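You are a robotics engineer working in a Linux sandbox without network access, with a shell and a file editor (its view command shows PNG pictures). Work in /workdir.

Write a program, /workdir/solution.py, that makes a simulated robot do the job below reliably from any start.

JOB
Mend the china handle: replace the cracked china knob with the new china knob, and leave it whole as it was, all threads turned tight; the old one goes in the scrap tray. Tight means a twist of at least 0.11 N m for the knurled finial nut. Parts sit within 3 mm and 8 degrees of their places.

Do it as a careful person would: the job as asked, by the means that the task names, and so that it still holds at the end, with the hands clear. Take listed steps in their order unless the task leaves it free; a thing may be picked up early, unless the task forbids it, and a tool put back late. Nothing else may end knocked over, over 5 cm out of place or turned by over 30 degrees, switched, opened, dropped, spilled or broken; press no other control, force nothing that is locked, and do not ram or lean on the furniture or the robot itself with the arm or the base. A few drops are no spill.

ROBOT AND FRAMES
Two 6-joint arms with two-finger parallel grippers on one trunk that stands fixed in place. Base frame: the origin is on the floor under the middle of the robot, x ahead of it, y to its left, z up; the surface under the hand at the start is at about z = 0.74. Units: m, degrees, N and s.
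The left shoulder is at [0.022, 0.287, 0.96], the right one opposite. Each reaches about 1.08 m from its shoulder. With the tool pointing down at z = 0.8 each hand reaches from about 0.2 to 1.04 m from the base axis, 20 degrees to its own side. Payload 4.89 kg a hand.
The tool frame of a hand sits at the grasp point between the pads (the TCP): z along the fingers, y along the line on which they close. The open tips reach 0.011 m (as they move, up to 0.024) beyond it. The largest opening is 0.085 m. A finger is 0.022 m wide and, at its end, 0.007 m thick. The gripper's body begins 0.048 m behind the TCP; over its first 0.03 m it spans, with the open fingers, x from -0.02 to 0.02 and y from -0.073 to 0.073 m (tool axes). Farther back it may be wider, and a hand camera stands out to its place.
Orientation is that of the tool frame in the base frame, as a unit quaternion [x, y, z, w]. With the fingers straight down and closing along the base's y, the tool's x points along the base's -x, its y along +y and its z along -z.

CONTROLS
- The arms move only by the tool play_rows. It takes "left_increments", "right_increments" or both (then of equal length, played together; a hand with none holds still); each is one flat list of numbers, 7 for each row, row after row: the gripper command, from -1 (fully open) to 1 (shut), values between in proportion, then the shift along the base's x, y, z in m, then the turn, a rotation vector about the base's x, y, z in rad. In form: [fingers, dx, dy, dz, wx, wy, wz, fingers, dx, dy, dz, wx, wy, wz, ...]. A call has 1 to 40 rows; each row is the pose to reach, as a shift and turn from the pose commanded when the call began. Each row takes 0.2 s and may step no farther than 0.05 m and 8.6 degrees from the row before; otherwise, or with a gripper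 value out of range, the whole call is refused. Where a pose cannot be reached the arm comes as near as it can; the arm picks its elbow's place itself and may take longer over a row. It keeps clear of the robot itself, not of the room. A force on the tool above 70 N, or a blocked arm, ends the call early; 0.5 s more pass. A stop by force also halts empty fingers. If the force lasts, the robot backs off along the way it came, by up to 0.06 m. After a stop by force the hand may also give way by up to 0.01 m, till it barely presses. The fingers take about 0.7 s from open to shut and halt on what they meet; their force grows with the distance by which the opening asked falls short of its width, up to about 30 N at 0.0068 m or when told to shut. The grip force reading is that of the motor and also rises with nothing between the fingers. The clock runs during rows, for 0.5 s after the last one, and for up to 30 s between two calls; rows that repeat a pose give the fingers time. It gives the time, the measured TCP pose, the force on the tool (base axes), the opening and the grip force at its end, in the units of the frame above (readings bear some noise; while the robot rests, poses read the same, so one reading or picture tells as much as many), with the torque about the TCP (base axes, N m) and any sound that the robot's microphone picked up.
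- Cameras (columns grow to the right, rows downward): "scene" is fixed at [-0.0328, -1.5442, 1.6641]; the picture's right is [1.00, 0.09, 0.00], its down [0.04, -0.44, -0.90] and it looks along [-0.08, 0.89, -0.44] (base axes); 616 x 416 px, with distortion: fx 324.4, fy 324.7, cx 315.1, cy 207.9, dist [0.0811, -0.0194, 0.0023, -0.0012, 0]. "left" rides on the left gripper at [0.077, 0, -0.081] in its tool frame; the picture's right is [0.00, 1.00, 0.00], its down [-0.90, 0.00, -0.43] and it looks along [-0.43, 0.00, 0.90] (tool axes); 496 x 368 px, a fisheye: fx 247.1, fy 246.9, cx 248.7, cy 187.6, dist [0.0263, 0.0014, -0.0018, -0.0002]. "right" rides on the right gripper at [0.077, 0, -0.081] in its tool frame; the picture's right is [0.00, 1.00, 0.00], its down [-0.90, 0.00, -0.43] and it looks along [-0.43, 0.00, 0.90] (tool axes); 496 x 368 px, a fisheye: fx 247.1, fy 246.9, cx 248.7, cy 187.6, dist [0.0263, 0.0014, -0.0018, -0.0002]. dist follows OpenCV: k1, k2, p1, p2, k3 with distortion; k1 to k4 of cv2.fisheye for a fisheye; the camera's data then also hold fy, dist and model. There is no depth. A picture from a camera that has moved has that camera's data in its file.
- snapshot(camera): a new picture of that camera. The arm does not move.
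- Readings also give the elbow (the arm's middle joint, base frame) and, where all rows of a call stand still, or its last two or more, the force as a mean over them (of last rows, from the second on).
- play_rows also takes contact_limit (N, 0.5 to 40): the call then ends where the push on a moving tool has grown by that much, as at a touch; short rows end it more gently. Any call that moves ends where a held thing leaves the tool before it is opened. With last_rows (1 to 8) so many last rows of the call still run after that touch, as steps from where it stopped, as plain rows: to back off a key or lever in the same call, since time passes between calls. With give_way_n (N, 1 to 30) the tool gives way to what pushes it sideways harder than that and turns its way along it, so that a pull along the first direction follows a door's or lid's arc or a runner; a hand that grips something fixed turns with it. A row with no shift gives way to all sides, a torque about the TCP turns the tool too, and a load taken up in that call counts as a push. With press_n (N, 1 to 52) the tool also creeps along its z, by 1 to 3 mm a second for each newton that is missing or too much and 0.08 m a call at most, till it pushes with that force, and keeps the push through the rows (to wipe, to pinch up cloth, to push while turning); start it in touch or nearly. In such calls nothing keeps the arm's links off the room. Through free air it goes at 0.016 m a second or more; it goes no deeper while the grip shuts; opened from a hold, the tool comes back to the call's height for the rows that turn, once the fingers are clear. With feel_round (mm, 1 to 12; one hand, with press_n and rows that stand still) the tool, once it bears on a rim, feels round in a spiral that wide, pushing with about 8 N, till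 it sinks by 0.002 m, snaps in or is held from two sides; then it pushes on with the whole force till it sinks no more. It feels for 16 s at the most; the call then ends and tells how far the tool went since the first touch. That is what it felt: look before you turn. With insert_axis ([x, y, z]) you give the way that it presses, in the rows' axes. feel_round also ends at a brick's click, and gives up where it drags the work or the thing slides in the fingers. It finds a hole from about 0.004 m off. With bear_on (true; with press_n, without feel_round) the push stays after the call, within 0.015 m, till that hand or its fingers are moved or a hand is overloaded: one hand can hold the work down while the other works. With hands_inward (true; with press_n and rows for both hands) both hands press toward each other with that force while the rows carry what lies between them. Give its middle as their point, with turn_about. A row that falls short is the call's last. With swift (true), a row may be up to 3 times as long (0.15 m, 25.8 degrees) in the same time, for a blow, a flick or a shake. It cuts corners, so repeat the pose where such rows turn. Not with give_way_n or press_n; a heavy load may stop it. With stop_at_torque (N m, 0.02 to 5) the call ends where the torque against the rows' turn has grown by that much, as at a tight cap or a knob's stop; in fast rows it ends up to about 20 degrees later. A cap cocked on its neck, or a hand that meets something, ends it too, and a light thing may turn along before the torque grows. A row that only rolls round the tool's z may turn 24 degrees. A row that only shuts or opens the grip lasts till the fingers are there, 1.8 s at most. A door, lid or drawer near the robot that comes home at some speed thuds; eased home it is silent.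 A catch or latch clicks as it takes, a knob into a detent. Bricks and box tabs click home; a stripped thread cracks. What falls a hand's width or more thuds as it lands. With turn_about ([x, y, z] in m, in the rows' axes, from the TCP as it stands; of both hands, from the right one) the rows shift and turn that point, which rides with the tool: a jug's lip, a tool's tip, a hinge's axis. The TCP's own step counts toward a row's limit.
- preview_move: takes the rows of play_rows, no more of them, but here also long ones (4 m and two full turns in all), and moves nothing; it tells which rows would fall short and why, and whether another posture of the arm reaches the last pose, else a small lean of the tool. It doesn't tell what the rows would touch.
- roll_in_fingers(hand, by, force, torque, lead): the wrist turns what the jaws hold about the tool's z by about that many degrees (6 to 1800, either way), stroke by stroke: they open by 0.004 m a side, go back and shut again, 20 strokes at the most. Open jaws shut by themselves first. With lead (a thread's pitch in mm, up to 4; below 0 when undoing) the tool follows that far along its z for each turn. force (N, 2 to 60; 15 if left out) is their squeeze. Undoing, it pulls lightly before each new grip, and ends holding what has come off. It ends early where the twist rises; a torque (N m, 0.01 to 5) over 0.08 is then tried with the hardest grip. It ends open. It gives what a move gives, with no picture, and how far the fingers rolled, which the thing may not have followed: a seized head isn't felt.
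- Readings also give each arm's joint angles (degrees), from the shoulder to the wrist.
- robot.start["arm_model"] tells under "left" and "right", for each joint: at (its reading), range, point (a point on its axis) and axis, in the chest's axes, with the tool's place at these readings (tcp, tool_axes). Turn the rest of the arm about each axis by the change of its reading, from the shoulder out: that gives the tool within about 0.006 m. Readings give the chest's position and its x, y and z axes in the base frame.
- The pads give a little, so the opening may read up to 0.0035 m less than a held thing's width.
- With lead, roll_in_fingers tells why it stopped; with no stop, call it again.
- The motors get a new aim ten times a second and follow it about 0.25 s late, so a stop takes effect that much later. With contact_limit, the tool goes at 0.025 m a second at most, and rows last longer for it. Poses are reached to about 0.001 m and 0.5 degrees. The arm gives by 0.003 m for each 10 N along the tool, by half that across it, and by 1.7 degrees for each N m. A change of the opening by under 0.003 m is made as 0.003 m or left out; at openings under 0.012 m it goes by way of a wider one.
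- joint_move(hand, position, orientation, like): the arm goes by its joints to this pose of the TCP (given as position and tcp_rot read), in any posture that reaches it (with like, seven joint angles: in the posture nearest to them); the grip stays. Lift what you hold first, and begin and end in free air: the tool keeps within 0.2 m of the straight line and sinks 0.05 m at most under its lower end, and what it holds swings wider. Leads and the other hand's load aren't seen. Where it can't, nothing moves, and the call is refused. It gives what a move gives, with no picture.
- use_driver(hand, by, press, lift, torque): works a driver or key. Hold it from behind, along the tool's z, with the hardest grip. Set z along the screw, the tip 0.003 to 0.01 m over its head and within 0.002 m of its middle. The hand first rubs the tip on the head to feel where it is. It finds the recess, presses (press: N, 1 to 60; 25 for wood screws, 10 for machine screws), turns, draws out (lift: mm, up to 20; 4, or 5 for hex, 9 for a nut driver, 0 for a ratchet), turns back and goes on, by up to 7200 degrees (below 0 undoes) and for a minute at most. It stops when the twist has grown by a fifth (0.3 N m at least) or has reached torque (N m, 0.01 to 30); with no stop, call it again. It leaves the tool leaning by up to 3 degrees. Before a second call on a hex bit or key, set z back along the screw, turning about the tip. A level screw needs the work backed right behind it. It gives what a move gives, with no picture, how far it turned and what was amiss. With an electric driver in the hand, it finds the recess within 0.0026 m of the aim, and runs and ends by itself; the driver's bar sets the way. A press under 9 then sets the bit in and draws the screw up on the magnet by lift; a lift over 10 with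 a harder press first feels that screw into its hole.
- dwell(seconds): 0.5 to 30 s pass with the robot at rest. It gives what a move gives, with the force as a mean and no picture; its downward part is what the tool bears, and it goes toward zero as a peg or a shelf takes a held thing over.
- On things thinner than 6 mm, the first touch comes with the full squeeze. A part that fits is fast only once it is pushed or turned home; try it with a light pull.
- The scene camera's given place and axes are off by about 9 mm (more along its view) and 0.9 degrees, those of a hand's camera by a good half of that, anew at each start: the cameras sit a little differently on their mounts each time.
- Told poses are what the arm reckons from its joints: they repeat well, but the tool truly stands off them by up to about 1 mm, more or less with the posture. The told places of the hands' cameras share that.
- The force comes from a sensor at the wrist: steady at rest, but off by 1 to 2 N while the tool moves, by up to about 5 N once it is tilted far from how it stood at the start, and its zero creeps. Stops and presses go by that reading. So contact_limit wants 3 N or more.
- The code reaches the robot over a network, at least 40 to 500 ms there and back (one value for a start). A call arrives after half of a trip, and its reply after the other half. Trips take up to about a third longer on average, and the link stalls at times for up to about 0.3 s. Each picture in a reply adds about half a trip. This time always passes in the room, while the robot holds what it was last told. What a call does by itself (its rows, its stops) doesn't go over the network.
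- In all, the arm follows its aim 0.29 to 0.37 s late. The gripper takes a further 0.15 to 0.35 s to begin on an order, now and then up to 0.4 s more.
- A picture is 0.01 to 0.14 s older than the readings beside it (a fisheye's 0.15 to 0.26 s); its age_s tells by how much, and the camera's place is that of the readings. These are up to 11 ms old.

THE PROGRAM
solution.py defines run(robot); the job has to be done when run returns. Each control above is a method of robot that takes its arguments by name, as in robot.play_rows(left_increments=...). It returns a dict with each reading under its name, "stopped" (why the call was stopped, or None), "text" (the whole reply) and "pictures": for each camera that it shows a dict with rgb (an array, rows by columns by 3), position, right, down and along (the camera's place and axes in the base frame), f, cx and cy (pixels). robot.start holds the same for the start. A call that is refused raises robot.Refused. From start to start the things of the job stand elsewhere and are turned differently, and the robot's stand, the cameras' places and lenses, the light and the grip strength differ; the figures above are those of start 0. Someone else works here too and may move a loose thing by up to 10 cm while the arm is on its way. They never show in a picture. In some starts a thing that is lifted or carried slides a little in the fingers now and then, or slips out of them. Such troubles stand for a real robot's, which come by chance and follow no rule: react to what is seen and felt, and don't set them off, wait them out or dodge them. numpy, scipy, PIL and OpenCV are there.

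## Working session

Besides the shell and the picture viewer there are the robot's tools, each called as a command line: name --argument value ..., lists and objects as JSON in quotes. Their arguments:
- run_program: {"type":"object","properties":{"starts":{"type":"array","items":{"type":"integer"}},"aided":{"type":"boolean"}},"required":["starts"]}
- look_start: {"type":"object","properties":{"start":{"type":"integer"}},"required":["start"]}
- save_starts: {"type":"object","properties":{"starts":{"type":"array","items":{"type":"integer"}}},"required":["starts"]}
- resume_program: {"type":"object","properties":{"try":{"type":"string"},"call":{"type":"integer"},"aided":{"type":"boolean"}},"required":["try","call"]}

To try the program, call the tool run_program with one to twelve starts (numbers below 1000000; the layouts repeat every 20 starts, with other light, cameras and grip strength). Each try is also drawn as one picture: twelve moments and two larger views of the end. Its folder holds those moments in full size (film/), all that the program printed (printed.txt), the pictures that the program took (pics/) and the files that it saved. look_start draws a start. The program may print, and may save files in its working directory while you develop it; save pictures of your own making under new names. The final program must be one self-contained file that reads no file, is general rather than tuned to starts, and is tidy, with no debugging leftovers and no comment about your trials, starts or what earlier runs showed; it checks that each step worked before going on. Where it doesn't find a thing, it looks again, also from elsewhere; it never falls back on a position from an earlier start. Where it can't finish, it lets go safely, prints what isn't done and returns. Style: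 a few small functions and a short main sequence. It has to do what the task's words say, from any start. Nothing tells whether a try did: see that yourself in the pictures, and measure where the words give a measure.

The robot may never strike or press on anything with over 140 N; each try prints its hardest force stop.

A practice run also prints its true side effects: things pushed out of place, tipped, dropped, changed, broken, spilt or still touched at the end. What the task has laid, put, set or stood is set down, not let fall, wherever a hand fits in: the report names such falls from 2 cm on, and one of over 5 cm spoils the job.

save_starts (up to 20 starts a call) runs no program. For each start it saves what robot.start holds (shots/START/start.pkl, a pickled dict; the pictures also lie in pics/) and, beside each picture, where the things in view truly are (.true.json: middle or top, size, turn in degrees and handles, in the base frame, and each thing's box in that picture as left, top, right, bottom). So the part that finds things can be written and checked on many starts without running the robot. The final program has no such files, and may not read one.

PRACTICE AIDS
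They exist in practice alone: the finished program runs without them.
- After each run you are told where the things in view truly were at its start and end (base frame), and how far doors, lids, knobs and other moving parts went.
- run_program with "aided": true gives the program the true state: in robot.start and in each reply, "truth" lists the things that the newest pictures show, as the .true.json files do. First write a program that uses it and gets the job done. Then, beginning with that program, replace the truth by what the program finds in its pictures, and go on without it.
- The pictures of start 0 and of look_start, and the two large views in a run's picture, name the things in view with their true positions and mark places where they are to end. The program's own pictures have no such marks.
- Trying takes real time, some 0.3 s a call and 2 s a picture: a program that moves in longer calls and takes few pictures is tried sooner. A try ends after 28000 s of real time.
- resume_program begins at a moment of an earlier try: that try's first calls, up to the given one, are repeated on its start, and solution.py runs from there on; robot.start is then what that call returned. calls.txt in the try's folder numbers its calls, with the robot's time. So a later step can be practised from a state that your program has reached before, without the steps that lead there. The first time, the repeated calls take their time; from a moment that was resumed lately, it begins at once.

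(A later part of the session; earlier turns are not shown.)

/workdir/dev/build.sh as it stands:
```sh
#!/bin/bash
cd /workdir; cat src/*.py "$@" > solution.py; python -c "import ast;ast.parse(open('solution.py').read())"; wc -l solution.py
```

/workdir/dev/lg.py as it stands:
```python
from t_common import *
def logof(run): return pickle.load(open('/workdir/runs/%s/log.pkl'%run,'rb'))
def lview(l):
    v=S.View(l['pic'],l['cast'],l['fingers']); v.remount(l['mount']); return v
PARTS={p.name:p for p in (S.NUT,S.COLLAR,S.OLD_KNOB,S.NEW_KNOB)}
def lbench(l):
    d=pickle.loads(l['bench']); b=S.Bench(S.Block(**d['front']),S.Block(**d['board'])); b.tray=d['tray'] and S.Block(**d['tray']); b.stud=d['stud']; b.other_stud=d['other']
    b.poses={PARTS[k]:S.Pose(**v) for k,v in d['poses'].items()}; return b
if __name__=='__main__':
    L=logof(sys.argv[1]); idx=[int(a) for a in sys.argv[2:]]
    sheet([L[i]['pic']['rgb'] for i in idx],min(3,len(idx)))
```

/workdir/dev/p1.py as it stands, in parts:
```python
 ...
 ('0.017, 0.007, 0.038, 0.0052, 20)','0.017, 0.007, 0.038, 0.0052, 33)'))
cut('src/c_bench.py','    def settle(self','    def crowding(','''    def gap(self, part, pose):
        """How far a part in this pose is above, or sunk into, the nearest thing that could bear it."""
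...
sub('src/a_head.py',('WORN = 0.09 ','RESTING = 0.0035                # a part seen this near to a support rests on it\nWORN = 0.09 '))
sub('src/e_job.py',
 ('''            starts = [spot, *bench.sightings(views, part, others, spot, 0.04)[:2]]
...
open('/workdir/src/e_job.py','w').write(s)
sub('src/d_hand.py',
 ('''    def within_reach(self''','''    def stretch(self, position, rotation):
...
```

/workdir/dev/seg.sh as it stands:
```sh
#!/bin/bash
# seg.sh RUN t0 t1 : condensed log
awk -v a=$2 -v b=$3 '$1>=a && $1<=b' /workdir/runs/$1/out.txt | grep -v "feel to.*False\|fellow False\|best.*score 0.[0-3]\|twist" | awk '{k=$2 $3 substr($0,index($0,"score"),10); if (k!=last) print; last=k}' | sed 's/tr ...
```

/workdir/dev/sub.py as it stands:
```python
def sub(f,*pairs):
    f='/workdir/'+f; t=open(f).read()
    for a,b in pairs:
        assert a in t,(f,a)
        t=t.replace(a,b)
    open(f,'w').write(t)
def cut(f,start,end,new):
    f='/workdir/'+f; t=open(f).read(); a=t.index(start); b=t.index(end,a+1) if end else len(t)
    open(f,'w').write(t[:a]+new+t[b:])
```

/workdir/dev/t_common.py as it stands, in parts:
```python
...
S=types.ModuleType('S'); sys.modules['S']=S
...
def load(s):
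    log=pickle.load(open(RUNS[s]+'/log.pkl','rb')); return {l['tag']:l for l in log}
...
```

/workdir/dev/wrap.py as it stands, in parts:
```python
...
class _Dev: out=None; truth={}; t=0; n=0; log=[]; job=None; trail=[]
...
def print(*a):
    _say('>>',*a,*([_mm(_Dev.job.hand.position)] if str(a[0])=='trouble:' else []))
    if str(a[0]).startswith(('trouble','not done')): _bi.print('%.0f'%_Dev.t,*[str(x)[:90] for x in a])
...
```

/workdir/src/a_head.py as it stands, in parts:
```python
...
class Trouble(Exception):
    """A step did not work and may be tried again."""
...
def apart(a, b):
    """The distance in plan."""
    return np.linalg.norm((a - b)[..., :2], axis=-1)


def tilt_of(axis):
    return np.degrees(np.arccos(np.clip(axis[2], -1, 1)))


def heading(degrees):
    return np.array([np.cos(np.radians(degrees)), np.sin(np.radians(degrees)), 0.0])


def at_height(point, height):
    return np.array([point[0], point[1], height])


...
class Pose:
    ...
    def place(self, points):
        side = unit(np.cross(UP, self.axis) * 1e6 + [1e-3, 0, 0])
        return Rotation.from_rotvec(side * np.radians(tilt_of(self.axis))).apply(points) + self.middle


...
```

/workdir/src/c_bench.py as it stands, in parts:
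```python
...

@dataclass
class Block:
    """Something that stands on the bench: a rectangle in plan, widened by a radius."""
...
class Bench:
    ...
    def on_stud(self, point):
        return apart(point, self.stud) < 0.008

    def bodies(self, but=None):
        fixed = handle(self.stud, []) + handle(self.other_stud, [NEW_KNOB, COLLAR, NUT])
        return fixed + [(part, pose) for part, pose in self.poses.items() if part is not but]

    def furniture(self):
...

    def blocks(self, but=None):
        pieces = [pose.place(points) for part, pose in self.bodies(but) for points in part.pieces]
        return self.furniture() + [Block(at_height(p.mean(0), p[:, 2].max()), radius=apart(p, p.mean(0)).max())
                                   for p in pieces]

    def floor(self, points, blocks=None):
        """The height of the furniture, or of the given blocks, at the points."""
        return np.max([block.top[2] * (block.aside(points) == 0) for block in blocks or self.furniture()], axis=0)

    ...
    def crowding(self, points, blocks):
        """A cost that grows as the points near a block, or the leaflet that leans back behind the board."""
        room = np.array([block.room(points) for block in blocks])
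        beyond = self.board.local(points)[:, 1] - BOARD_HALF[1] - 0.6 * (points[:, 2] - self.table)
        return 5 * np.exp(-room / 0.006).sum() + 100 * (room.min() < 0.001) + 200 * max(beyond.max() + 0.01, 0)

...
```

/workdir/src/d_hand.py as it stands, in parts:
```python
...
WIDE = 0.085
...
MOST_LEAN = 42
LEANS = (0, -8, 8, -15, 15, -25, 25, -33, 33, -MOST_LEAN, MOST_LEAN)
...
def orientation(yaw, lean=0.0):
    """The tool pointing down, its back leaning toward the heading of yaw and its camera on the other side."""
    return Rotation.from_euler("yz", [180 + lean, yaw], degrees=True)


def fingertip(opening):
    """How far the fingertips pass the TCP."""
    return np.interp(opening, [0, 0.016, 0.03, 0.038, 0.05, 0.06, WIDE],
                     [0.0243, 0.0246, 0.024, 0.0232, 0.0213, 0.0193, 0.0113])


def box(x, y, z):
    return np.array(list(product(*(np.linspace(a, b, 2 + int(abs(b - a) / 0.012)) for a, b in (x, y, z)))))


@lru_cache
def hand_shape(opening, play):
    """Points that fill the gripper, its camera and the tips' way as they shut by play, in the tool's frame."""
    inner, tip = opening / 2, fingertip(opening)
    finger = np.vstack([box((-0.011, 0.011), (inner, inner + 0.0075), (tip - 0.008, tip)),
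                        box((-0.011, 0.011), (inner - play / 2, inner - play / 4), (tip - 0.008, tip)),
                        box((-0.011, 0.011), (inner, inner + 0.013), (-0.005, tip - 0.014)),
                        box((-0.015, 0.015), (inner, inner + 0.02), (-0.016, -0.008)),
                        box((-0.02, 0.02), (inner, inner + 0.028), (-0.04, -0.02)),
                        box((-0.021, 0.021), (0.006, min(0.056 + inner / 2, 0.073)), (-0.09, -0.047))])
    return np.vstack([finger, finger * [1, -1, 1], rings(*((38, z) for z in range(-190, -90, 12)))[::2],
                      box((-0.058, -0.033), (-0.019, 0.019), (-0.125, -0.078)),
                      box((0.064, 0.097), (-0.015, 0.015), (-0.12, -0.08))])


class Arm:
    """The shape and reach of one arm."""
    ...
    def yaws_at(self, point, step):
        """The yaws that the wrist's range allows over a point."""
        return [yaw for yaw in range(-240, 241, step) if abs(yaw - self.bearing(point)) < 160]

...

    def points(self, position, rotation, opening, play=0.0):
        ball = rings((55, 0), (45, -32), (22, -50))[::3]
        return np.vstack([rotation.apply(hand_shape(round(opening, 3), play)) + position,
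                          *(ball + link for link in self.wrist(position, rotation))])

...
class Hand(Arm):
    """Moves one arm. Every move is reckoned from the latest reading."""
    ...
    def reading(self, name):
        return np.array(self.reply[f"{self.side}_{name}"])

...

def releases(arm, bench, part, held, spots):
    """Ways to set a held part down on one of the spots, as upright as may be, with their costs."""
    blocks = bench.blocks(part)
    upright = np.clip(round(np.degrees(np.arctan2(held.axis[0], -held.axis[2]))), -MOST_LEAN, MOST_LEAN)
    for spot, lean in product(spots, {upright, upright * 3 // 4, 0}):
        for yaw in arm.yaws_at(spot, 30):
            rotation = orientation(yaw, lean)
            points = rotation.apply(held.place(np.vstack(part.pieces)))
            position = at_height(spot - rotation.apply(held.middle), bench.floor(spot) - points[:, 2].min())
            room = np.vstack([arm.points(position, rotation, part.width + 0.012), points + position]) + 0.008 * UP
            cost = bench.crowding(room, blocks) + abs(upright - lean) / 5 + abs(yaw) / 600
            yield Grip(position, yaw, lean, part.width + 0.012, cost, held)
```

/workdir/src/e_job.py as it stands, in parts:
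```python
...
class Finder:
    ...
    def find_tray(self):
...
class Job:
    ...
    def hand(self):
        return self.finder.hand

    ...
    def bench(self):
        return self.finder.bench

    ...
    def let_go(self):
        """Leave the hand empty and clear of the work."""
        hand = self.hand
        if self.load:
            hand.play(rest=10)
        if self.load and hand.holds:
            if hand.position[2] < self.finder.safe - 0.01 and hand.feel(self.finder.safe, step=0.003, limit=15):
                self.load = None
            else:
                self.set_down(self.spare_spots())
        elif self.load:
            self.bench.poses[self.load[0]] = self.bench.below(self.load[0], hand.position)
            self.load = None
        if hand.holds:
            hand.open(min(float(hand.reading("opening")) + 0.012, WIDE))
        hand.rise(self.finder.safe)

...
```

run_program --starts '[43,44,46,47,52,53,54,55]' --aided true

```text
start 43: the program ran to its end; ended at 1420 s after 598 calls; force stops 0; side effects: none; picture: runs/031_start43/film.png
truly, at the start (base frame, m): china knob middle [0.445, -0.02, 0.753], turned 125.0 degrees; brass collar middle [0.56, 0.18, 0.888], turned -90.0 degrees; knurled finial nut middle [0.56, 0.18, 0.901], turned -90.0 degrees; cracked china knob middle [0.56, 0.18, 0.87], turned -90.0 degrees; scrap tray top [0.573, -0.02, 0.753], turned 70.0 degrees; painted drawer middle [0.56, 0.235, 0.829], turned -90.0 degrees; scrap tray middle [0.573, -0.02, 0.76], turned 70.0 degrees; drawer work board middle [0.58, 0.2, 0.759], turned -90.0 degrees; drawer knob leaflet middle [0.822, 0.084, 0.873], turned -90.0 degrees
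truly, at the end (base frame, m): china knob middle [0.406, 0.119, 0.753], turned 79.0 degrees; brass collar middle [0.583, 0.236, 0.858], turned 31.0 degrees; knurled finial nut middle [0.537, 0.235, 0.863], turned -109.0 degrees; cracked china knob middle [0.575, -0.023, 0.768], turned 40.0 degrees; scrap tray top [0.573, -0.02, 0.753], turned 70.0 degrees; painted drawer middle [0.561, 0.235, 0.829], turned -90.0 degrees; drawer work board middle [0.58, 0.2, 0.759], turned -90.0 degrees; scrap tray middle [0.573, -0.02, 0.76], turned 70.0 degrees; drawer knob leaflet middle [0.822, 0.084, 0.873], turned -90.0 degrees
547 trouble: the fingers met something above the cracked knob
589 trouble: the fingers met something above the cracked knob
629 trouble: the fingers met something above the cracked knob
669 trouble: the fingers met something above the cracked knob
710 trouble: the fingers met something above the cracked knob
751 trouble: the fingers met something above the cracked knob
792 trouble: the fingers met something above the cracked knob
cracked knob from [0.57 0.15] OK 385 s
new knob from [0.53 0.13] OK 147 s
collar from [0.56 0.21] OK 147 s
nut from [0.57 0.19] OK 141 s

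start 44: the program ran to its end; ended at 562 s after 168 calls; force stops 0; side effects: none; picture: runs/031_start44/film.png
truly, at the start (base frame, m): china knob middle [0.64, -0.005, 0.762], turned -86.0 degrees; brass collar middle [0.56, 0.03, 0.888], turned -90.0 degrees; knurled finial nut middle [0.56, 0.03, 0.901], turned -90.0 degrees; cracked china knob middle [0.56, 0.03, 0.87], turned -90.0 degrees; scrap tray top [0.611, -0.118, 0.753], turned 95.0 degrees; painted drawer middle [0.56, 0.085, 0.829], turned -90.0 degrees; scrap tray middle [0.611, -0.118, 0.76], turned 95.0 degrees; drawer work board middle [0.58, 0.05, 0.759], turned -90.0 degrees
truly, at the end (base frame, m): china knob middle [0.588, -0.093, 0.768], turned -65.0 degrees; brass collar middle [0.583, 0.085, 0.858], turned 1.0 degrees; knurled finial nut middle [0.537, 0.085, 0.863], turned -18.0 degrees; cracked china knob middle [0.614, -0.122, 0.766], turned -42.0 degrees; scrap tray top [0.611, -0.118, 0.753], turned 95.0 degrees; scrap tray middle [0.611, -0.118, 0.76], turned 95.0 degrees; painted drawer middle [0.56, 0.086, 0.829], turned -90.0 degrees; drawer work board middle [0.58, 0.05, 0.759], turned -90.0 degrees; drawer knob leaflet middle [0.857, 0.066, 0.873], turned -88.0 degrees
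556 trouble: there is no room for the hand
562 trouble: there is no room for the hand
562 trouble: there is no room for the hand
562 trouble: there is no room for the hand
562 trouble: there is no room for the hand
562 trouble: there is no room for the hand
562 trouble: there is no room for the hand
562 trouble: there is no room for the hand
new knob from [0.56 0.02] FAILED 64 s

start 46: the program ran to its end; ended at 2240 s after 769 calls; force stops 0; side effects: none; picture: runs/031_start46/film.png
truly, at the start (base frame, m): china knob middle [0.689, -0.117, 0.762], turned 45.0 degrees; brass collar middle [0.71, 0.03, 0.888], turned -90.0 degrees; knurled finial nut middle [0.71, 0.03, 0.901], turned -90.0 degrees; cracked china knob middle [0.71, 0.03, 0.87], turned -90.0 degrees; scrap tray top [0.78, -0.15, 0.753], turned -90.0 degrees; painted drawer middle [0.71, 0.085, 0.829], turned -90.0 degrees; scrap tray middle [0.78, -0.15, 0.76], turned -90.0 degrees
truly, at the end (base frame, m): china knob middle [0.555, 0.133, 0.753], turned -39.0 degrees; brass collar middle [0.687, 0.086, 0.858], turned -19.0 degrees; knurled finial nut middle [0.733, 0.086, 0.863], turned -129.0 degrees; cracked china knob middle [0.799, -0.157, 0.766], turned -93.0 degrees; scrap tray top [0.79, -0.16, 0.753], turned -91.0 degrees; painted drawer middle [0.71, 0.085, 0.829], turned -90.0 degrees; drawer work board middle [0.73, 0.05, 0.759], turned -90.0 degrees; drawer knob leaflet middle [1.01, -0.021, 0.873], turned -87.0 degrees; scrap tray middle [0.79, -0.16, 0.76], turned -91.0 degrees
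356 trouble: the knob clings to the collar
cracked knob from [ 0.73 -0.09] OK 176 s
1221 trouble: the new knob will not stand upright
1676 trouble: the new knob will not stand upright
new knob from [ 0.68 -0.09] OK 1096 s
collar from [0.71 0.02] OK 71 s
nut from [0.71 0.06] OK 249 s

start 47: the program ran to its end; ended at 1201 s after 448 calls; force stops 0; side effects: knob worn was dropped, not set down; picture: runs/031_start47/film.png
truly, at the start (base frame, m): china knob middle [0.614, -0.045, 0.762], turned -139.0 degrees; brass collar middle [0.66, 0.18, 0.888], turned -90.0 degrees; knurled finial nut middle [0.66, 0.18, 0.901], turned -90.0 degrees; cracked china knob middle [0.66, 0.18, 0.87], turned -90.0 degrees; scrap tray top [0.73, 0.0, 0.753], turned -90.0 degrees; painted drawer middle [0.66, 0.235, 0.829], turned -90.0 degrees; drawer work board middle [0.68, 0.2, 0.759], turned -90.0 degrees; scrap tray middle [0.73, 0.0, 0.76], turned -90.0 degrees
truly, at the end (base frame, m): china knob middle [0.506, 0.118, 0.753], turned 115.0 degrees; brass collar middle [0.683, 0.235, 0.858], turned 127.0 degrees; knurled finial nut middle [0.638, 0.235, 0.863], turned -119.0 degrees; cracked china knob middle [0.724, -0.033, 0.772], turned 34.0 degrees; scrap tray top [0.729, -0.002, 0.753], turned -89.0 degrees; painted drawer middle [0.66, 0.235, 0.829], turned -90.0 degrees; drawer work board middle [0.68, 0.2, 0.759], turned -90.0 degrees; scrap tray middle [0.729, -0.002, 0.76], turned -89.0 degrees; drawer knob leaflet middle [0.919, 0.122, 0.873], turned -88.0 degrees
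340 trouble: the knob clings to the collar
cracked knob from [0.71 0.03] OK 61 s
nut from [0.69 0.24] OK 262 s
collar from [0.63 0.23] OK 111 s
new knob from [0.62 0.02] OK 164 s

start 52: the program ran to its end; ended at 1239 s after 452 calls; force stops 0; side effects: knob worn was dropped, not set down; picture: runs/031_start52/film.png
truly, at the start (base frame, m): china knob middle [0.474, 0.048, 0.762], turned -34.0 degrees; brass collar middle [0.56, 0.18, 0.888], turned -90.0 degrees; knurled finial nut middle [0.56, 0.18, 0.901], turned -90.0 degrees; cracked china knob middle [0.56, 0.18, 0.87], turned -90.0 degrees; scrap tray top [0.63, 0.0, 0.753], turned -90.0 degrees; painted drawer middle [0.56, 0.235, 0.829], turned -90.0 degrees; scrap tray middle [0.63, 0.0, 0.76], turned -90.0 degrees; drawer work board middle [0.58, 0.2, 0.759], turned -90.0 degrees
truly, at the end (base frame, m): china knob middle [0.404, 0.043, 0.753], turned -36.0 degrees; brass collar middle [0.582, 0.235, 0.858], turned 163.0 degrees; knurled finial nut middle [0.537, 0.234, 0.863], turned -27.0 degrees; cracked china knob middle [0.618, 0.024, 0.768], turned -13.0 degrees; scrap tray top [0.63, 0.0, 0.753], turned -90.0 degrees; painted drawer middle [0.56, 0.235, 0.829], turned -90.0 degrees; drawer work board middle [0.58, 0.2, 0.759], turned -90.0 degrees; scrap tray middle [0.63, 0.0, 0.76], turned -90.0 degrees; drawer knob leaflet middle [0.839, 0.089, 0.873], turned -84.0 degrees
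400 trouble: the knob clings to the collar
collar from [0.54 0.21] OK 63 s
new knob from [0.5  0.01] OK 84 s
cracked knob from [0.63 0.01] OK 33 s
1119 trouble: stopped in row 7 (left hand): the held thing left the tool; the commanded pose is now the 
nut from [0.57 0.2 ] OK 261 s

start 53: the program ran to its end; ended at 1134 s after 393 calls; force stops 0; side effects: none; picture: runs/031_start53/film.png
truly, at the start (base frame, m): china knob middle [0.497, -0.03, 0.753], turned -119.0 degrees; brass collar middle [0.61, 0.13, 0.888], turned -90.0 degrees; knurled finial nut middle [0.61, 0.13, 0.901], turned -90.0 degrees; cracked china knob middle [0.61, 0.13, 0.87], turned -90.0 degrees; scrap tray top [0.607, -0.07, 0.753], turned 113.0 degrees; painted drawer middle [0.61, 0.185, 0.829], turned -90.0 degrees; scrap tray middle [0.607, -0.07, 0.76], turned 113.0 degrees; drawer work board middle [0.63, 0.15, 0.759], turned -90.0 degrees
truly, at the end (base frame, m): china knob middle [0.454, 0.068, 0.753], turned -36.0 degrees; brass collar middle [0.634, 0.185, 0.858], turned -67.0 degrees; knurled finial nut middle [0.588, 0.184, 0.863], turned 79.0 degrees; cracked china knob middle [0.605, -0.066, 0.772], turned -120.0 degrees; scrap tray top [0.607, -0.07, 0.753], turned 113.0 degrees; painted drawer middle [0.61, 0.185, 0.829], turned -90.0 degrees; drawer work board middle [0.63, 0.15, 0.759], turned -90.0 degrees; drawer knob leaflet middle [0.894, 0.14, 0.873], turned -83.0 degrees; scrap tray middle [0.607, -0.07, 0.76], turned 113.0 degrees
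nut from [0.59 0.15] OK 160 s
new knob from [0.56 0.04] OK 169 s
cracked knob from [0.61 0.02] OK 126 s
collar from [0.62 0.14] OK 75 s

start 54: the program ran to its end; ended at 2312 s after 854 calls; force stops 0; side effects: knob worn was dropped, not set down; picture: runs/031_start54/film.png
truly, at the start (base frame, m): china knob middle [0.598, -0.085, 0.753], turned -29.0 degrees; brass collar middle [0.71, 0.03, 0.888], turned -90.0 degrees; knurled finial nut middle [0.71, 0.03, 0.901], turned -90.0 degrees; cracked china knob middle [0.71, 0.03, 0.87], turned -90.0 degrees; scrap tray top [0.78, -0.15, 0.753], turned -90.0 degrees; painted drawer middle [0.71, 0.085, 0.829], turned -90.0 degrees; drawer work board middle [0.73, 0.05, 0.759], turned -90.0 degrees
truly, at the end (base frame, m): china knob middle [0.555, 0.131, 0.753], turned 39.0 degrees; brass collar middle [0.684, 0.087, 0.858], turned 40.0 degrees; knurled finial nut middle [0.732, 0.084, 0.863], turned 126.0 degrees; cracked china knob middle [0.772, -0.136, 0.768], turned -90.0 degrees; scrap tray top [0.78, -0.15, 0.753], turned -90.0 degrees; painted drawer middle [0.71, 0.085, 0.829], turned -90.0 degrees; drawer work board middle [0.73, 0.05, 0.759], turned -90.0 degrees; drawer knob leaflet middle [0.968, -0.008, 0.873], turned -91.0 degrees; scrap tray middle [0.78, -0.15, 0.76], turned -90.0 degrees
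338 trouble: the knob clings to the collar
cracked knob from [ 0.78 -0.15] OK 31 s
1031 trouble: the new knob will not stand upright
1451 trouble: the new knob will not stand upright
1872 trouble: the new knob will not stand upright
new knob from [ 0.61 -0.04] OK 1382 s
collar from [0.72 0.04] OK 70 s
nut from [0.71 0.05] OK 228 s

start 55: the program ran to its end; ended at 487 s after 155 calls; force stops 0; side effects: none; picture: runs/031_start55/film.png
truly, at the start (base frame, m): china knob middle [0.645, 0.078, 0.762], turned -91.0 degrees; brass collar middle [0.56, 0.13, 0.888], turned -90.0 degrees; knurled finial nut middle [0.56, 0.13, 0.901], turned -90.0 degrees; cracked china knob middle [0.56, 0.13, 0.87], turned -90.0 degrees; scrap tray top [0.63, -0.05, 0.753], turned -90.0 degrees; painted drawer middle [0.56, 0.185, 0.829], turned -90.0 degrees; scrap tray middle [0.63, -0.05, 0.76], turned -90.0 degrees; drawer work board middle [0.58, 0.15, 0.759], turned -90.0 degrees
truly, at the end (base frame, m): china knob middle [0.645, 0.078, 0.762], turned -91.0 degrees; brass collar middle [0.559, 0.111, 0.86], turned -112.0 degrees; knurled finial nut middle [0.537, 0.186, 0.863], turned -18.0 degrees; cracked china knob middle [0.629, -0.049, 0.766], turned -45.0 degrees; scrap tray top [0.63, -0.05, 0.753], turned -90.0 degrees; painted drawer middle [0.56, 0.185, 0.829], turned -90.0 degrees; drawer work board middle [0.58, 0.15, 0.759], turned -90.0 degrees; scrap tray middle [0.63, -0.05, 0.76], turned -90.0 degrees; drawer knob leaflet middle [0.84, 0.205, 0.873], turned -97.0 degrees
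484 trouble: there is no room for the hand
487 trouble: there is no room for the hand
487 trouble: there is no room for the hand
487 trouble: there is no room for the hand
487 trouble: there is no room for the hand
487 trouble: there is no room for the hand
487 trouble: there is no room for the hand
487 trouble: there is no room for the hand
collar from [0.56 0.12] FAILED 28 s
```

```bash
cd /workdir && dev/seg.sh 031_start43 500 860 160 | grep -v "tray" | head -40; echo; dev/seg.sh 031_start54 560 1040 150 | head -40
```

```text
 532.2 #170 best [30, 31] cracked knob at [569.7, 152.4, 871.3] tilt 52 head 14 score 0.83 ERR [0.6, 0.6, -0.1] tt 50
 532.2 #171 choose [572.0, 152.8, 887.9] yaw 10 lean 8 open 0.053 cost 4.22
 544.8 #177 fit [32] cracked knob at [569.6, 152.2, 871.5] tilt 52 head 14 score 0.88 ERR [0.6, 0.5, 0.0] tt 50
 547.3 #179 feel to 887.9 True [571.8, 152.2, 919.4] open 0.054 0.5 F [-0.5, -1.1, 2.7]
 547.3 #179 >> trouble: the fingers met something above the cracked knob [571.8, 152.2, 919.4]
 568.3 #192 best [34, 35] cracked knob at [569.7, 152.3, 870.9] tilt 52 head 15 score 0.84 ERR [0.7, 0.5, -0.5] tt 50
 568.3 #192 best [34, 35] cracked knob at [569.7, 152.3, 870.9] tilt 52 head 15 score 0.83 ERR [0.7, 0.5, -0.5] tt 50
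 568.3 #193 choose [572.0, 152.7, 887.9] yaw -170 lean -8 open 0.053 cost 4.47
 586.1 #200 fit [36] cracked knob at [570.5, 152.5, 871.5] tilt 52 head 15 score 0.84 ERR [1.5, 0.6, 0.0] tt 50
 588.6 #202 feel to 887.9 True [572.9, 153.3, 919.2] open 0.0537 0.1 F [-0.6, -1.4, 3.1]
 588.6 #202 >> trouble: the fingers met something above the cracked knob [572.9, 153.3, 919.2]
 614.1 #216 best [38, 39] cracked knob at [569.8, 152.2, 871.0] tilt 52 head 15 score 0.84 ERR [0.7, 0.4, -0.4] tt 50
 614.1 #217 choose [572.1, 152.6, 887.9] yaw 10 lean 8 open 0.053 cost 4.13
 626.7 #223 fit [40] cracked knob at [569.4, 152.2, 871.5] tilt 52 head 15 score 0.89 ERR [0.3, 0.4, 0.0] tt 50
 629.2 #225 feel to 887.9 True [571.1, 153.3, 919.5] open 0.054 0.1 F [-0.3, -1.2, 2.6]
 629.2 #225 >> trouble: the fingers met something above the cracked knob [571.1, 153.3, 919.5]
 650.0 #238 best [42, 43] cracked knob at [569.9, 152.4, 871.1] tilt 52 head 15 score 0.83 ERR [0.9, 0.6, -0.4] tt 50
 650.0 #239 choose [572.1, 152.8, 887.9] yaw -170 lean -8 open 0.053 cost 4.47
 666.6 #246 fit [44] cracked knob at [570.6, 152.5, 871.5] tilt 52 head 15 score 0.84 ERR [1.5, 0.6, 0.0] tt 50
 669.1 #248 feel to 887.9 True [573.6, 153.0, 919.3] open 0.0537 0.1 F [-0.2, -0.7, 2.7]
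 669.1 #248 >> trouble: the fingers met something above the cracked knob [573.6, 153.0, 919.3]
 694.6 #262 best [46, 47] cracked knob at [569.9, 152.4, 871.1] tilt 52 head 15 score 0.84 ERR [0.9, 0.6, -0.3] tt 50
 694.6 #263 choose [572.2, 152.9, 888.0] yaw 10 lean 8 open 0.053 cost 4.16
 707.1 #269 fit [48] cracked knob at [569.7, 152.2, 871.6] tilt 52 head 15 score 0.88 ERR [0.6, 0.4, 0.1] tt 50
 709.7 #271 feel to 888.0 True [572.4, 152.8, 919.4] open 0.0537 0.0 F [-0.3, -0.9, 2.5]
 709.7 #271 >> trouble: the fingers met something above the cracked knob [572.4, 152.8, 919.4]
 730.7 #284 best [50, 51] cracked knob at [569.9, 152.5, 871.3] tilt 52 head 15 score 0.84 ERR [0.8, 0.7, -0.2] tt 50
 730.7 #285 choose [572.2, 152.9, 887.9] yaw -170 lean -8 open 0.053 cost 4.43
 748.5 #292 fit [52] cracked knob at [570.3, 152.4, 871.5] tilt 52 head 15 score 0.86 ERR [1.3, 0.6, 0.1] tt 50
 751.1 #294 feel to 887.9 True [572.4, 152.2, 919.5] open 0.0537 0.4 F [-0.1, -0.6, 2.3]
 751.1 #294 >> trouble: the fingers met something above the cracked knob [572.4, 152.2, 919.5]
 776.6 #308 best [54, 55] cracked knob at [569.9, 152.2, 870.7] tilt 52 head 15 score 0.85 ERR [0.9, 0.4, -0.7] tt 50
 776.6 #308 best [54, 55] cracked knob at [569.9, 152.2, 870.7] tilt 52 head 15 score 0.86 ERR [0.9, 0.4, -0.7] tt 50
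 776.6 #309 choose [559.3, 149.4, 883.8] yaw 15 lean -42 open 0.053 cost 13.57
 789.8 #315 fit [56] cracked knob at [570.1, 152.5, 871.6] tilt 52 head 15 score 0.57 ERR [1.0, 0.7, 0.1] tt 50
 791.2 #316 short [559.6, 149.6, 928.8] -> [559.4, 149.6, 913.9] err [-1.3, -0.0, 4.6] dt 1.4 [25.7, 18.9, 0.0, 126.5, 180.2, 116.2, 32.2] [-2.3, 0.5, 11.6] 
 792.4 #317 feel to 883.9 True [557.8, 149.0, 918.8] open 0.054 0.1 F [0.4, -1.9, 2.0]
 792.4 #317 >> trouble: the fingers met something above the cracked knob [557.8, 149.0, 918.8]
 813.6 #330 best [58, 59] cracked knob at [569.9, 152.4, 871.3] tilt 52 head 14 score 0.85 ERR [0.9, 0.6, -0.2] tt 50
 813.6 #331 choose [568.4, 141.0, 884.1] yaw -90 lean 42 open 0.050 cost 14.05

 641.1 #218 best [38, 39] new knob at [516.4, -48.7, 747.5] tilt 179 head 83 score 0.74 ERR [-1.6, 0.2, -1.5] tt 180
 641.1 #218 best [38, 39] new knob at [516.4, -48.9, 747.5] tilt 180 head 82 score 0.75 ERR [-1.6, 0.1, -1.5] tt 180
 641.1 #218 best [38, 39] new knob at [516.4, -48.7, 747.5] tilt 179 head 82 score 0.74 ERR [-1.6, 0.2, -1.5] tt 180
 641.1 #219 choose [518.7, -48.8, 764.5] yaw 0 lean 8 open 0.053 cost 12.81
 660.5 #225 fit [40] new knob at [516.1, -48.6, 748.2] tilt 180 head 75 score 0.75 ERR [-2.0, 0.3, -0.8] tt 180
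 672.2 #231 choose [540.4, -109.9, 768.4] yaw 0 lean -42 open 0.051 cost 0.01
 691.5 #236 feel to 756.4 True [540.3, -110.1, 768.8] open 0.0376 25.2 F [-1.1, 1.7, -0.7]
 723.0 #248 best [41, 42] new knob at [568.4, -110.5, 747.3] tilt 180 head 87 score 0.72 ERR [-1.6, -0.5, -1.7] tt 180
 723.0 #249 choose [566.1, -110.5, 764.5] yaw 0 lean -8 open 0.053 cost 12.84
 742.5 #255 fit [43] new knob at [567.6, -110.3, 748.1] tilt 180 head 100 score 0.75 ERR [-2.4, -0.3, -0.9] tt 180
 754.1 #261 choose [557.0, -119.5, 768.4] yaw -60 lean 42 open 0.051 cost 0.11
 773.5 #266 feel to 756.4 True [556.5, -119.9, 771.8] open 0.0372 24.8 F [2.3, -4.5, 2.0]
 807.7 #279 best [44, 45] new knob at [542.0, -95.6, 747.2] tilt 179 head 83 score 0.76 ERR [-1.0, 0.4, -1.8] tt 180
 807.7 #280 choose [544.3, -95.6, 764.6] yaw 0 lean 8 open 0.053 cost 12.81
 826.7 #286 fit [46] new knob at [542.1, -95.7, 748.2] tilt 179 head 84 score 0.70 ERR [-0.9, 0.2, -0.8] tt 180
 838.4 #292 choose [541.0, -29.9, 768.4] yaw 0 lean -42 open 0.051 cost 0.01
 857.8 #297 feel to 756.4 True [540.5, -29.9, 769.6] open 0.0384 24.6 F [-1.1, 1.7, 0.2]
 889.4 #309 best [47, 48] new knob at [568.6, -33.4, 746.9] tilt 180 head 91 score 0.73 ERR [-1.4, -0.4, -2.1] tt 180
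 889.4 #310 choose [566.3, -33.4, 764.5] yaw 0 lean -8 open 0.053 cost 12.84
 908.7 #316 fit [49] new knob at [567.4, -33.5, 748.1] tilt 180 head 93 score 0.74 ERR [-2.6, -0.5, -0.9] tt 180
 920.7 #322 choose [552.0, -41.0, 768.3] yaw -90 lean 42 open 0.051 cost 0.16
 940.9 #327 feel to 756.3 True [552.2, -41.2, 771.4] open 0.0372 24.5 F [1.4, -3.8, 1.3]
 976.0 #340 best [50, 51] new knob at [550.6, -11.4, 746.8] tilt 180 head 79 score 0.72 ERR [-1.5, 0.6, -2.2] tt 180
 976.0 #341 choose [552.8, -11.4, 764.6] yaw 0 lean 8 open 0.053 cost 12.82
 995.5 #347 fit [52] new knob at [550.2, -11.8, 748.2] tilt 180 head 85 score 0.75 ERR [-1.8, 0.2, -0.8] tt 180
1007.3 #353 choose [541.6, 50.1, 768.4] yaw 0 lean -42 open 0.051 cost 0.01
1026.7 #358 feel to 756.4 True [541.3, 49.5, 768.8] open 0.0388 24.7 F [-1.4, 1.5, 0.4]
1030.7 #360 >> trouble: the new knob will not stand upright [541.2, 49.5, 962.5]
```

```bash
cd /workdir && dev/seg.sh 031_start44 500 560 160 | tail -4; dev/seg.sh 031_start55 450 485 160 | tail -4; dev/seg.sh 031_start46 760 1230 150 | grep -v "fit \[" | head -24
```

```text
 555.6 #167 best [29, 30] new knob at [590.0, -94.9, 769.6] tilt 52 head -37 score 0.83 ERR [-0.5, 0.0, -0.8] tt 50
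 555.6 #167 >> trouble: there is no room for the hand [586.7, -93.5, 832.6]
 483.7 #154 best [26, 27] collar at [561.2, 113.7, 851.0] tilt 0 head -45 score 0.59 ERR [2.2, 2.7, -9.0] tt 169
 483.7 #154 best [26, 27] collar at [560.3, 112.2, 855.0] tilt 49 head -154 score 0.70 ERR [1.3, 1.2, -5.0] tt 169
 483.7 #154 best [26, 27] nut at [561.8, 110.1, 853.7] tilt 29 head -11 score 0.64 ERR [25.7, -76.1, -7.5] tt 0
 483.7 #154 >> trouble: there is no room for the hand [557.6, 118.0, 921.9]
 800.4 #257 best [44, 45] new knob at [680.7, -101.3, 760.1] tilt 16 head -83 score 0.52 ERR [0.5, 0.8, -5.7] tt 180
 800.4 #257 best [44, 45] new knob at [680.7, -101.3, 757.1] tilt 179 head 92 score 0.69 ERR [0.7, -0.4, -0.9] tt 180
 800.4 #258 choose [680.7, -101.3, 774.8] yaw 45 lean 0 open 0.053 cost 13.43
 834.2 #270 choose [544.2, -107.4, 768.5] yaw 0 lean -42 open 0.051 cost 0.01
 855.1 #275 feel to 756.5 True [544.1, -107.5, 769.4] open 0.0383 20.0 F [1.2, 0.7, 0.5]
 888.8 #287 best [47, 48] new knob at [570.3, -104.6, 747.9] tilt 179 head 129 score 0.72 ERR [0.3, 0.4, -1.1] tt 180
 888.8 #287 best [47, 48] new knob at [570.3, -104.7, 748.0] tilt 180 head 90 score 0.74 ERR [0.3, 0.3, -1.0] tt 180
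 888.8 #288 choose [572.6, -104.7, 765.5] yaw 0 lean 8 open 0.053 cost 12.83
 922.7 #300 choose [544.3, -27.4, 769.4] yaw 0 lean -42 open 0.051 cost 0.01
 943.1 #305 feel to 757.4 True [544.2, -26.7, 770.5] open 0.038 20.4 F [0.9, 0.7, 1.6]
 976.9 #317 best [50, 51] new knob at [577.0, -27.8, 747.5] tilt 180 head 92 score 0.77 ERR [1.0, 0.2, -1.5] tt 180
 976.9 #317 best [50, 51] new knob at [577.0, -27.8, 747.5] tilt 180 head 96 score 0.78 ERR [1.0, 0.2, -1.5] tt 180
 976.9 #318 choose [574.7, -27.8, 765.5] yaw 0 lean -8 open 0.053 cost 12.88
1011.1 #330 choose [560.8, -117.0, 769.4] yaw -60 lean 42 open 0.051 cost 0.11
1031.7 #335 feel to 757.4 True [561.2, -117.1, 771.5] open 0.0376 21.2 F [-0.2, -2.2, 0.1]
1068.4 #348 best [53, 54] new knob at [547.7, -94.3, 747.9] tilt 180 head 85 score 0.77 ERR [0.7, -0.3, -1.1] tt 180
1068.4 #348 best [53, 54] new knob at [547.7, -94.3, 747.9] tilt 180 head 91 score 0.78 ERR [0.7, -0.3, -1.1] tt 180
1068.4 #349 choose [545.4, -94.3, 765.5] yaw 0 lean -8 open 0.053 cost 12.82
1102.8 #361 choose [555.4, -38.5, 769.4] yaw -90 lean 42 open 0.051 cost 0.17
1124.2 #366 feel to 757.4 True [555.3, -38.4, 771.2] open 0.0389 21.0 F [0.4, -1.9, -0.8]
1161.1 #379 best [56, 57] new knob at [558.0, -9.5, 747.6] tilt 180 head 82 score 0.74 ERR [-0.0, 0.4, -1.4] tt 180
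1161.1 #380 choose [560.3, -9.5, 765.6] yaw 0 lean 8 open 0.053 cost 12.83
1196.3 #392 choose [544.4, 52.6, 769.4] yaw 0 lean -42 open 0.051 cost 0.01
1216.8 #397 feel to 757.4 True [544.3, 52.5, 770.1] open 0.0383 21.2 F [0.7, 0.9, 1.4]
```

```bash
cd /workdir/dev && python3 lg.py 031_start44 29 30
```

```text
(no output)
```

View /workdir/dev/m.png

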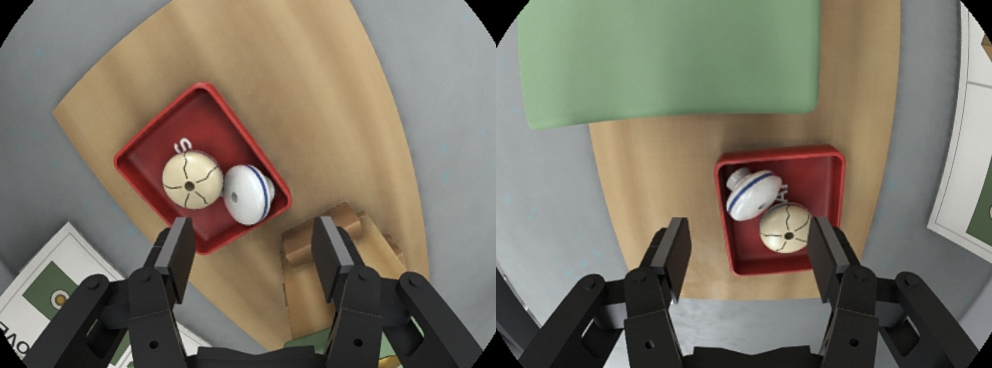

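```bash
cd /workdir/dev && cat > p2.py <<'E'
from sub import *
cut('src/d_hand.py','@dataclass\nclass Grip','def releases(','''# How the fingers may stand to a part: their play, how far off its middle, whether only on its top, the cost.
STANCES = ((0.014, 0, False, 0), (0.007, 0, False, 1), (0.007, 0.006, False, 8), (0.007, -0.006, False, 8),
           (0.007, 0, True, 14))


@dataclass
class Grip:
    position: np.ndarray    # of the TCP
    yaw: float
    lean: float
    opening: float          # of the fingers on their way to the part or from it
    cost: float
    held: Pose              # the part, in the tool's frame
    straight: bool = False  # square on an upright part


def grips_on(arm, bench, part, pose):
    """Ways to grip a part with their costs. A tilted part is best taken so that it can be set down upright."""
    blocks, points = bench.blocks(part), pose.place(np.vstack(part.pieces)) - pose.middle
    tilted = tilt_of(pose.axis) > 5
    # On the stud the fingertips keep well off the part below, or they would lift that too.
    depth = -points[:, 2].min() - (0.0024 if bench.on_stud(pose.middle) else 0.001)
    for yaw in arm.yaws_at(pose.middle, 5 if tilted else 15):
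        closing = heading(yaw + 90)
        askew, span = abs(pose.axis @ closing), points @ closing
        if askew > 0.3 and yaw % 30:
            continue
        width = part.width if askew <= 0.3 else np.ptp(span)
        tilt = np.degrees(np.arctan2(pose.axis @ heading(yaw), pose.axis[2]))
        for lean, (play, aside, shallow, cost) in product(LEANS, STANCES):
            rotation, angle = orientation(yaw, lean), np.radians(abs(lean))
            bite = min(part.bite, (depth - 0.011 * np.sin(angle)) / np.cos(angle))
            if bite < 0.001:
                continue
            tip = fingertip(width) + (0.25 * points[:, 2].max() if shallow else -bite)
            position = pose.middle + closing * (span.max() + span.min()) / 2 - rotation.apply([aside, 0, tip])
            held = Pose(rotation.inv().apply(pose.middle - position), rotation.inv().apply(pose.axis))
            tilt_left = max(abs(tilt - lean) - MOST_LEAN, 0)
            cost += (bench.crowding(arm.points(position, rotation, width + play, play), blocks)
                     + min((askew / 0.15) ** 2, 12) + 2 * (1 - bite / part.bite)
                     + 6 * (tilt_left > part.rights) + tilt_left / 10
                     + abs(lean) / 60 + 3 * (lean != 0 and not tilted) + abs(yaw) / 600)
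            yield Grip(position, yaw, lean, width + play, cost, held, not (tilted or lean or aside or shallow))


''')
cut('src/c_bench.py','    def blocks(self','    def floor(','''    def blocks(self, but=None):
        """The furniture and the parts. The thin stud counts as stouter, so that no finger is planned over it."""
        pieces = [pose.place(points) for part, pose in self.bodies(but) for points in part.pieces]
        return self.furniture() + [Block(at_height(p.mean(0), p[:, 2].max()), radius=max(*apart(p, p.mean(0)), 0.006))
                                   for p in pieces]

''')
E
python3 p2.py && cat > t_grip.py <<'E'
from lg import *
def go(run,i,name,mid,tilt,head,side):
    b=lbench(logof(run)[i]); part=PARTS[name]; t=np.radians(tilt)
    pose=S.Pose(np.array(mid)/1000,np.sin(t)*S.heading(head)+np.cos(t)*S.UP,1); b.poses[part]=pose
    t0=time.time(); G=sorted(S.grips_on(S.Arm(side),b,part,pose),key=lambda g:g.cost)
    print(run,name,'%.1f s'%(time.time()-t0),len(G))
    for g in G[:4]: print('  ',g.position*1000,g.yaw,g.lean,round(g.opening,3),'cost %.1f'%g.cost,g.held.middle*1000,g.straight)
    return b
go('031_start44',30,'new knob',[590,-94.9,769.6],52,-37,'right')
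go('031_start43',31,'cracked knob',[569.7,152.4,871.3],52,14,'left')
go('030_start46',30,'new knob',[775.5,-84.5,766.2],51,-19,'right')
go('031_start54',39,'new knob',[516.4,-48.7,749],179,83,'right')
b=lbench(logof('031_start54')[12])
for p,q in b.poses.items(): go('031_start54',12,p.name,q.middle*1000,0,0,'right')
E
python3 t_grip.py; grep best ../runs/030_start44/out.txt | tail -1
```

```text
031_start44 new knob 2.9 s 1430
   [592.7 -97.6 796.8] -45 8 0.046 cost 17.1 [-0.  -0.1 27.5] False
   [592.7 -97.6 796.8] 135 -8 0.046 cost 17.2 [ 0.   0.1 27.5] False
   [592.9 -97.3 796.8] -40 8 0.046 cost 17.4 [-0.  -0.  27.5] False
   [592.9 -97.3 796.8] 140 -8 0.046 cost 17.5 [ 0.   0.  27.5] False
031_start43 cracked knob 2.6 s 1210
   [568.4 151.7 888.2] -60 0 0.05 cost 12.5 [ 0.   1.5 16.9] False
   [568.4 151.7 888.2] 120 0 0.05 cost 12.6 [-0.  -1.5 16.9] False
   [568.2 152.4 888.2] -90 0 0.05 cost 12.6 [ 0.   1.5 16.9] False
   [568.2 152.4 888.2] 90 0 0.05 cost 12.6 [ 0.  -1.5 16.9] False
030_start46 new knob 2.7 s 1320
   [782.5 -85.1 781.2] -5 25 0.053 cost 8.4 [ 0.   0.  16.5] False
   [779.8 -84.9 782.2] -5 15 0.053 cost 8.4 [ 0.   0.  16.5] False
   [779.8 -84.9 782.2] -5 15 0.046 cost 8.5 [ 0.   0.  16.5] False
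   [782.5 -85.1 781.2] -5 25 0.046 cost 8.6 [ 0.   0.  16.5] False
031_start54 new knob 6.5 s 3520
   [523.5 -36.4 764.8] 60 42 0.053 cost 18.0 [ 0.  -0.  21.2] False
   [524.5 -37.1 764.8] 55 42 0.053 cost 18.0 [-0.  -0.  21.2] False
   [522.4 -35.8 764.8] 65 42 0.053 cost 18.0 [ 0.  -0.  21.2] False
   [525.5 -37.8 764.8] 50 42 0.053 cost 18.0 [ 0.  -0.  21.2] False
031_start54 cracked knob 1.7 s 1155
   [708.8  29.9 889.6] 0 0 0.053 cost 2.4 [ 0.   0.  16.5] True
   [708.8  29.9 889.6] -15 0 0.053 cost 2.4 [ 0.   0.  16.5] True
   [708.8  29.9 889.6] 15 0 0.053 cost 2.4 [ 0.  -0.  16.5] True
   [708.8  29.9 889.6] 30 0 0.053 cost 2.5 [ 0.   0.  16.5] True
031_start54 collar 0.2 s 105
   [708.8  29.9 909.4] 0 0 0.037 cost 6.0 [ 0.   0.  22.9] True
   [708.8  29.9 909.4] -15 0 0.037 cost 6.0 [ 0.   0.  22.9] True
   [708.8  29.9 909.4] 15 0 0.037 cost 6.0 [ 0.  -0.  22.9] True
   [708.8  29.9 909.4] 30 0 0.037 cost 6.1 [ 0.   0.  22.9] True
031_start54 nut 0.8 s 525
   [708.8  29.9 917.7] 0 0 0.031 cost 3.9 [ 0.   0.  20.2] True
   [708.8  29.9 917.7] -15 0 0.031 cost 3.9 [ 0.   0.  20.2] True
   [708.8  29.9 917.7] 15 0 0.031 cost 3.9 [ 0.  -0.  20.2] True
   [708.8  29.9 917.7] 30 0 0.031 cost 3.9 [ 0.   0.  20.2] True
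 886.8 #272 best [45, 46] nut at [486.3, 47.6, 752.2] tilt 141 head 176 score 0.52 ERR [-51.0, -35.3, -112.4] true tilt 0
```

```bash
cd /workdir/dev && cat > p3.py <<'E'
from sub import *
sub('src/d_hand.py',
 ('''def hand_shape(opening, play):
    """Points that fill the gripper, its camera and the tips' way as they shut by play, in the tool's frame."""''',
  '''def hand_shape(opening, sweep):
    """Points that fill the gripper, its camera and a stretch inside each fingertip, in the tool's frame."""'''),
 ('''                        box((-0.011, 0.011), (inner - play / 2, inner - play / 4), (tip - 0.008, tip)),
''','''                        *(box((-0.011, 0.011), (y, y), (tip, tip)) for y in inner - np.arange(sweep, 0, -0.004)),
'''),
 ('opening, play=0.0):','opening, sweep=0.0):'),('hand_shape(round(opening, 3), play)','hand_shape(round(opening, 3), sweep)'),
 ('''    tilted = tilt_of(pose.axis) > 5
''','''    tilted, on_stud = tilt_of(pose.axis) > 5, bench.on_stud(pose.middle)
'''),
 ('(0.0024 if bench.on_stud(pose.middle) else 0.001)','(0.0024 if on_stud else 0.001)'),
 ('''            cost += (bench.crowding(arm.points(position, rotation, width + play, play), blocks)
''','''            sweep = 0 if on_stud else play / 2 + 0.15 * part.width
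            cost += (bench.crowding(arm.points(position, rotation, width + play, sweep), blocks)
'''))
sub('src/e_job.py',('''hand.position)
            self.load = None
        if hand.holds:''','''hand.position)
            self.load = None
            self.finder.find_tray()     # the falling part may have struck it
        if hand.holds:'''))
E
python3 p3.py && python3 t_grip.py | head -16; cat > sc_slip.py <<'E'


import random as _random
_slip=dict(n=0,rnd=None)
_play=Hand.play
def _slipping(h,shift=(0,0,0),turn=(0,0,0),step=0.04,rest=2,**o):
    j=_Dev.job
    if j and j.load and not o and np.linalg.norm(shift)>0.02 and h.holds:
        if _slip['rnd'] is None: _slip['rnd']=_random.Random(int(abs(h.robot.start['left_position'][0])*1e4)+int(abs(h.robot.start['right_position'][1])*1e5))
        r=_slip['rnd']
        if _slip['n']<3 and r.random()<(0.3 if np.linalg.norm(np.array(shift)[:2])>.02 else 0.12):
            _slip['n']+=1
            count=int(max(np.linalg.norm(shift)/step,np.linalg.norm(turn)/0.14))+1
            k=r.uniform(0,count); g=1-2*min(float(h.reading('opening'))+.008,WIDE)/WIDE
            rows=[[g if row>k-1 else 1,*np.r_[shift,turn]*min(row/count,1)] for row in range(1,int(k)+3)]
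            rows+=[[g,*rows[-1][1:]]]*3+[[1,*rows[-1][1:]]]*3
            h.reply=h.robot.play_rows(**{h.side+'_increments':np.ravel(rows).tolist()})
            raise Trouble('TEST DROP %s at %s'%(j.load[0].name,np.round(h.position,2)))
    return _play(h,shift,turn,step,rest,**o)
Hand.play=_slipping
E
cd .. && dev/build.sh dev/wrap.py dev/sc_slip.py
```

```text
031_start44 new knob 3.1 s 1430
   [592.7 -97.6 796.8] -45 8 0.046 cost 18.5 [-0.  -0.1 27.5] False
   [592.7 -97.6 796.8] 135 -8 0.046 cost 18.7 [ 0.   0.1 27.5] False
   [590.  -94.9 797.1] -45 0 0.046 cost 19.1 [-0.  -0.1 27.5] False
   [592.9 -97.3 796.8] -40 8 0.046 cost 19.1 [-0.  -0.  27.5] False
031_start43 cracked knob 2.6 s 1210
   [568.4 151.7 888.2] -60 0 0.05 cost 12.7 [ 0.   1.5 16.9] False
   [567.3 153.7 888.1] -60 -8 0.05 cost 12.8 [ 0.   1.5 16.9] False
   [568.4 151.7 888.2] 120 0 0.05 cost 12.8 [-0.  -1.5 16.9] False
   [568.2 152.4 888.2] -90 0 0.05 cost 12.9 [ 0.   1.5 16.9] False
030_start46 new knob 2.6 s 1320
   [775.5 -84.5 793.6] -20 0 0.046 cost 18.2 [ 0.  -0.  27.4] False
   [775.5 -84.5 793.6] 160 0 0.046 cost 18.4 [-0.   0.  27.4] False
   [775.5 -84.5 793.6] -25 0 0.046 cost 18.4 [ 0.  -0.  27.4] False
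   [775.5 -84.5 793.6] -15 0 0.046 cost 18.5 [-0.   0.  27.4] False
031_start54 new knob 7.7 s 3520
1276 solution.py
```

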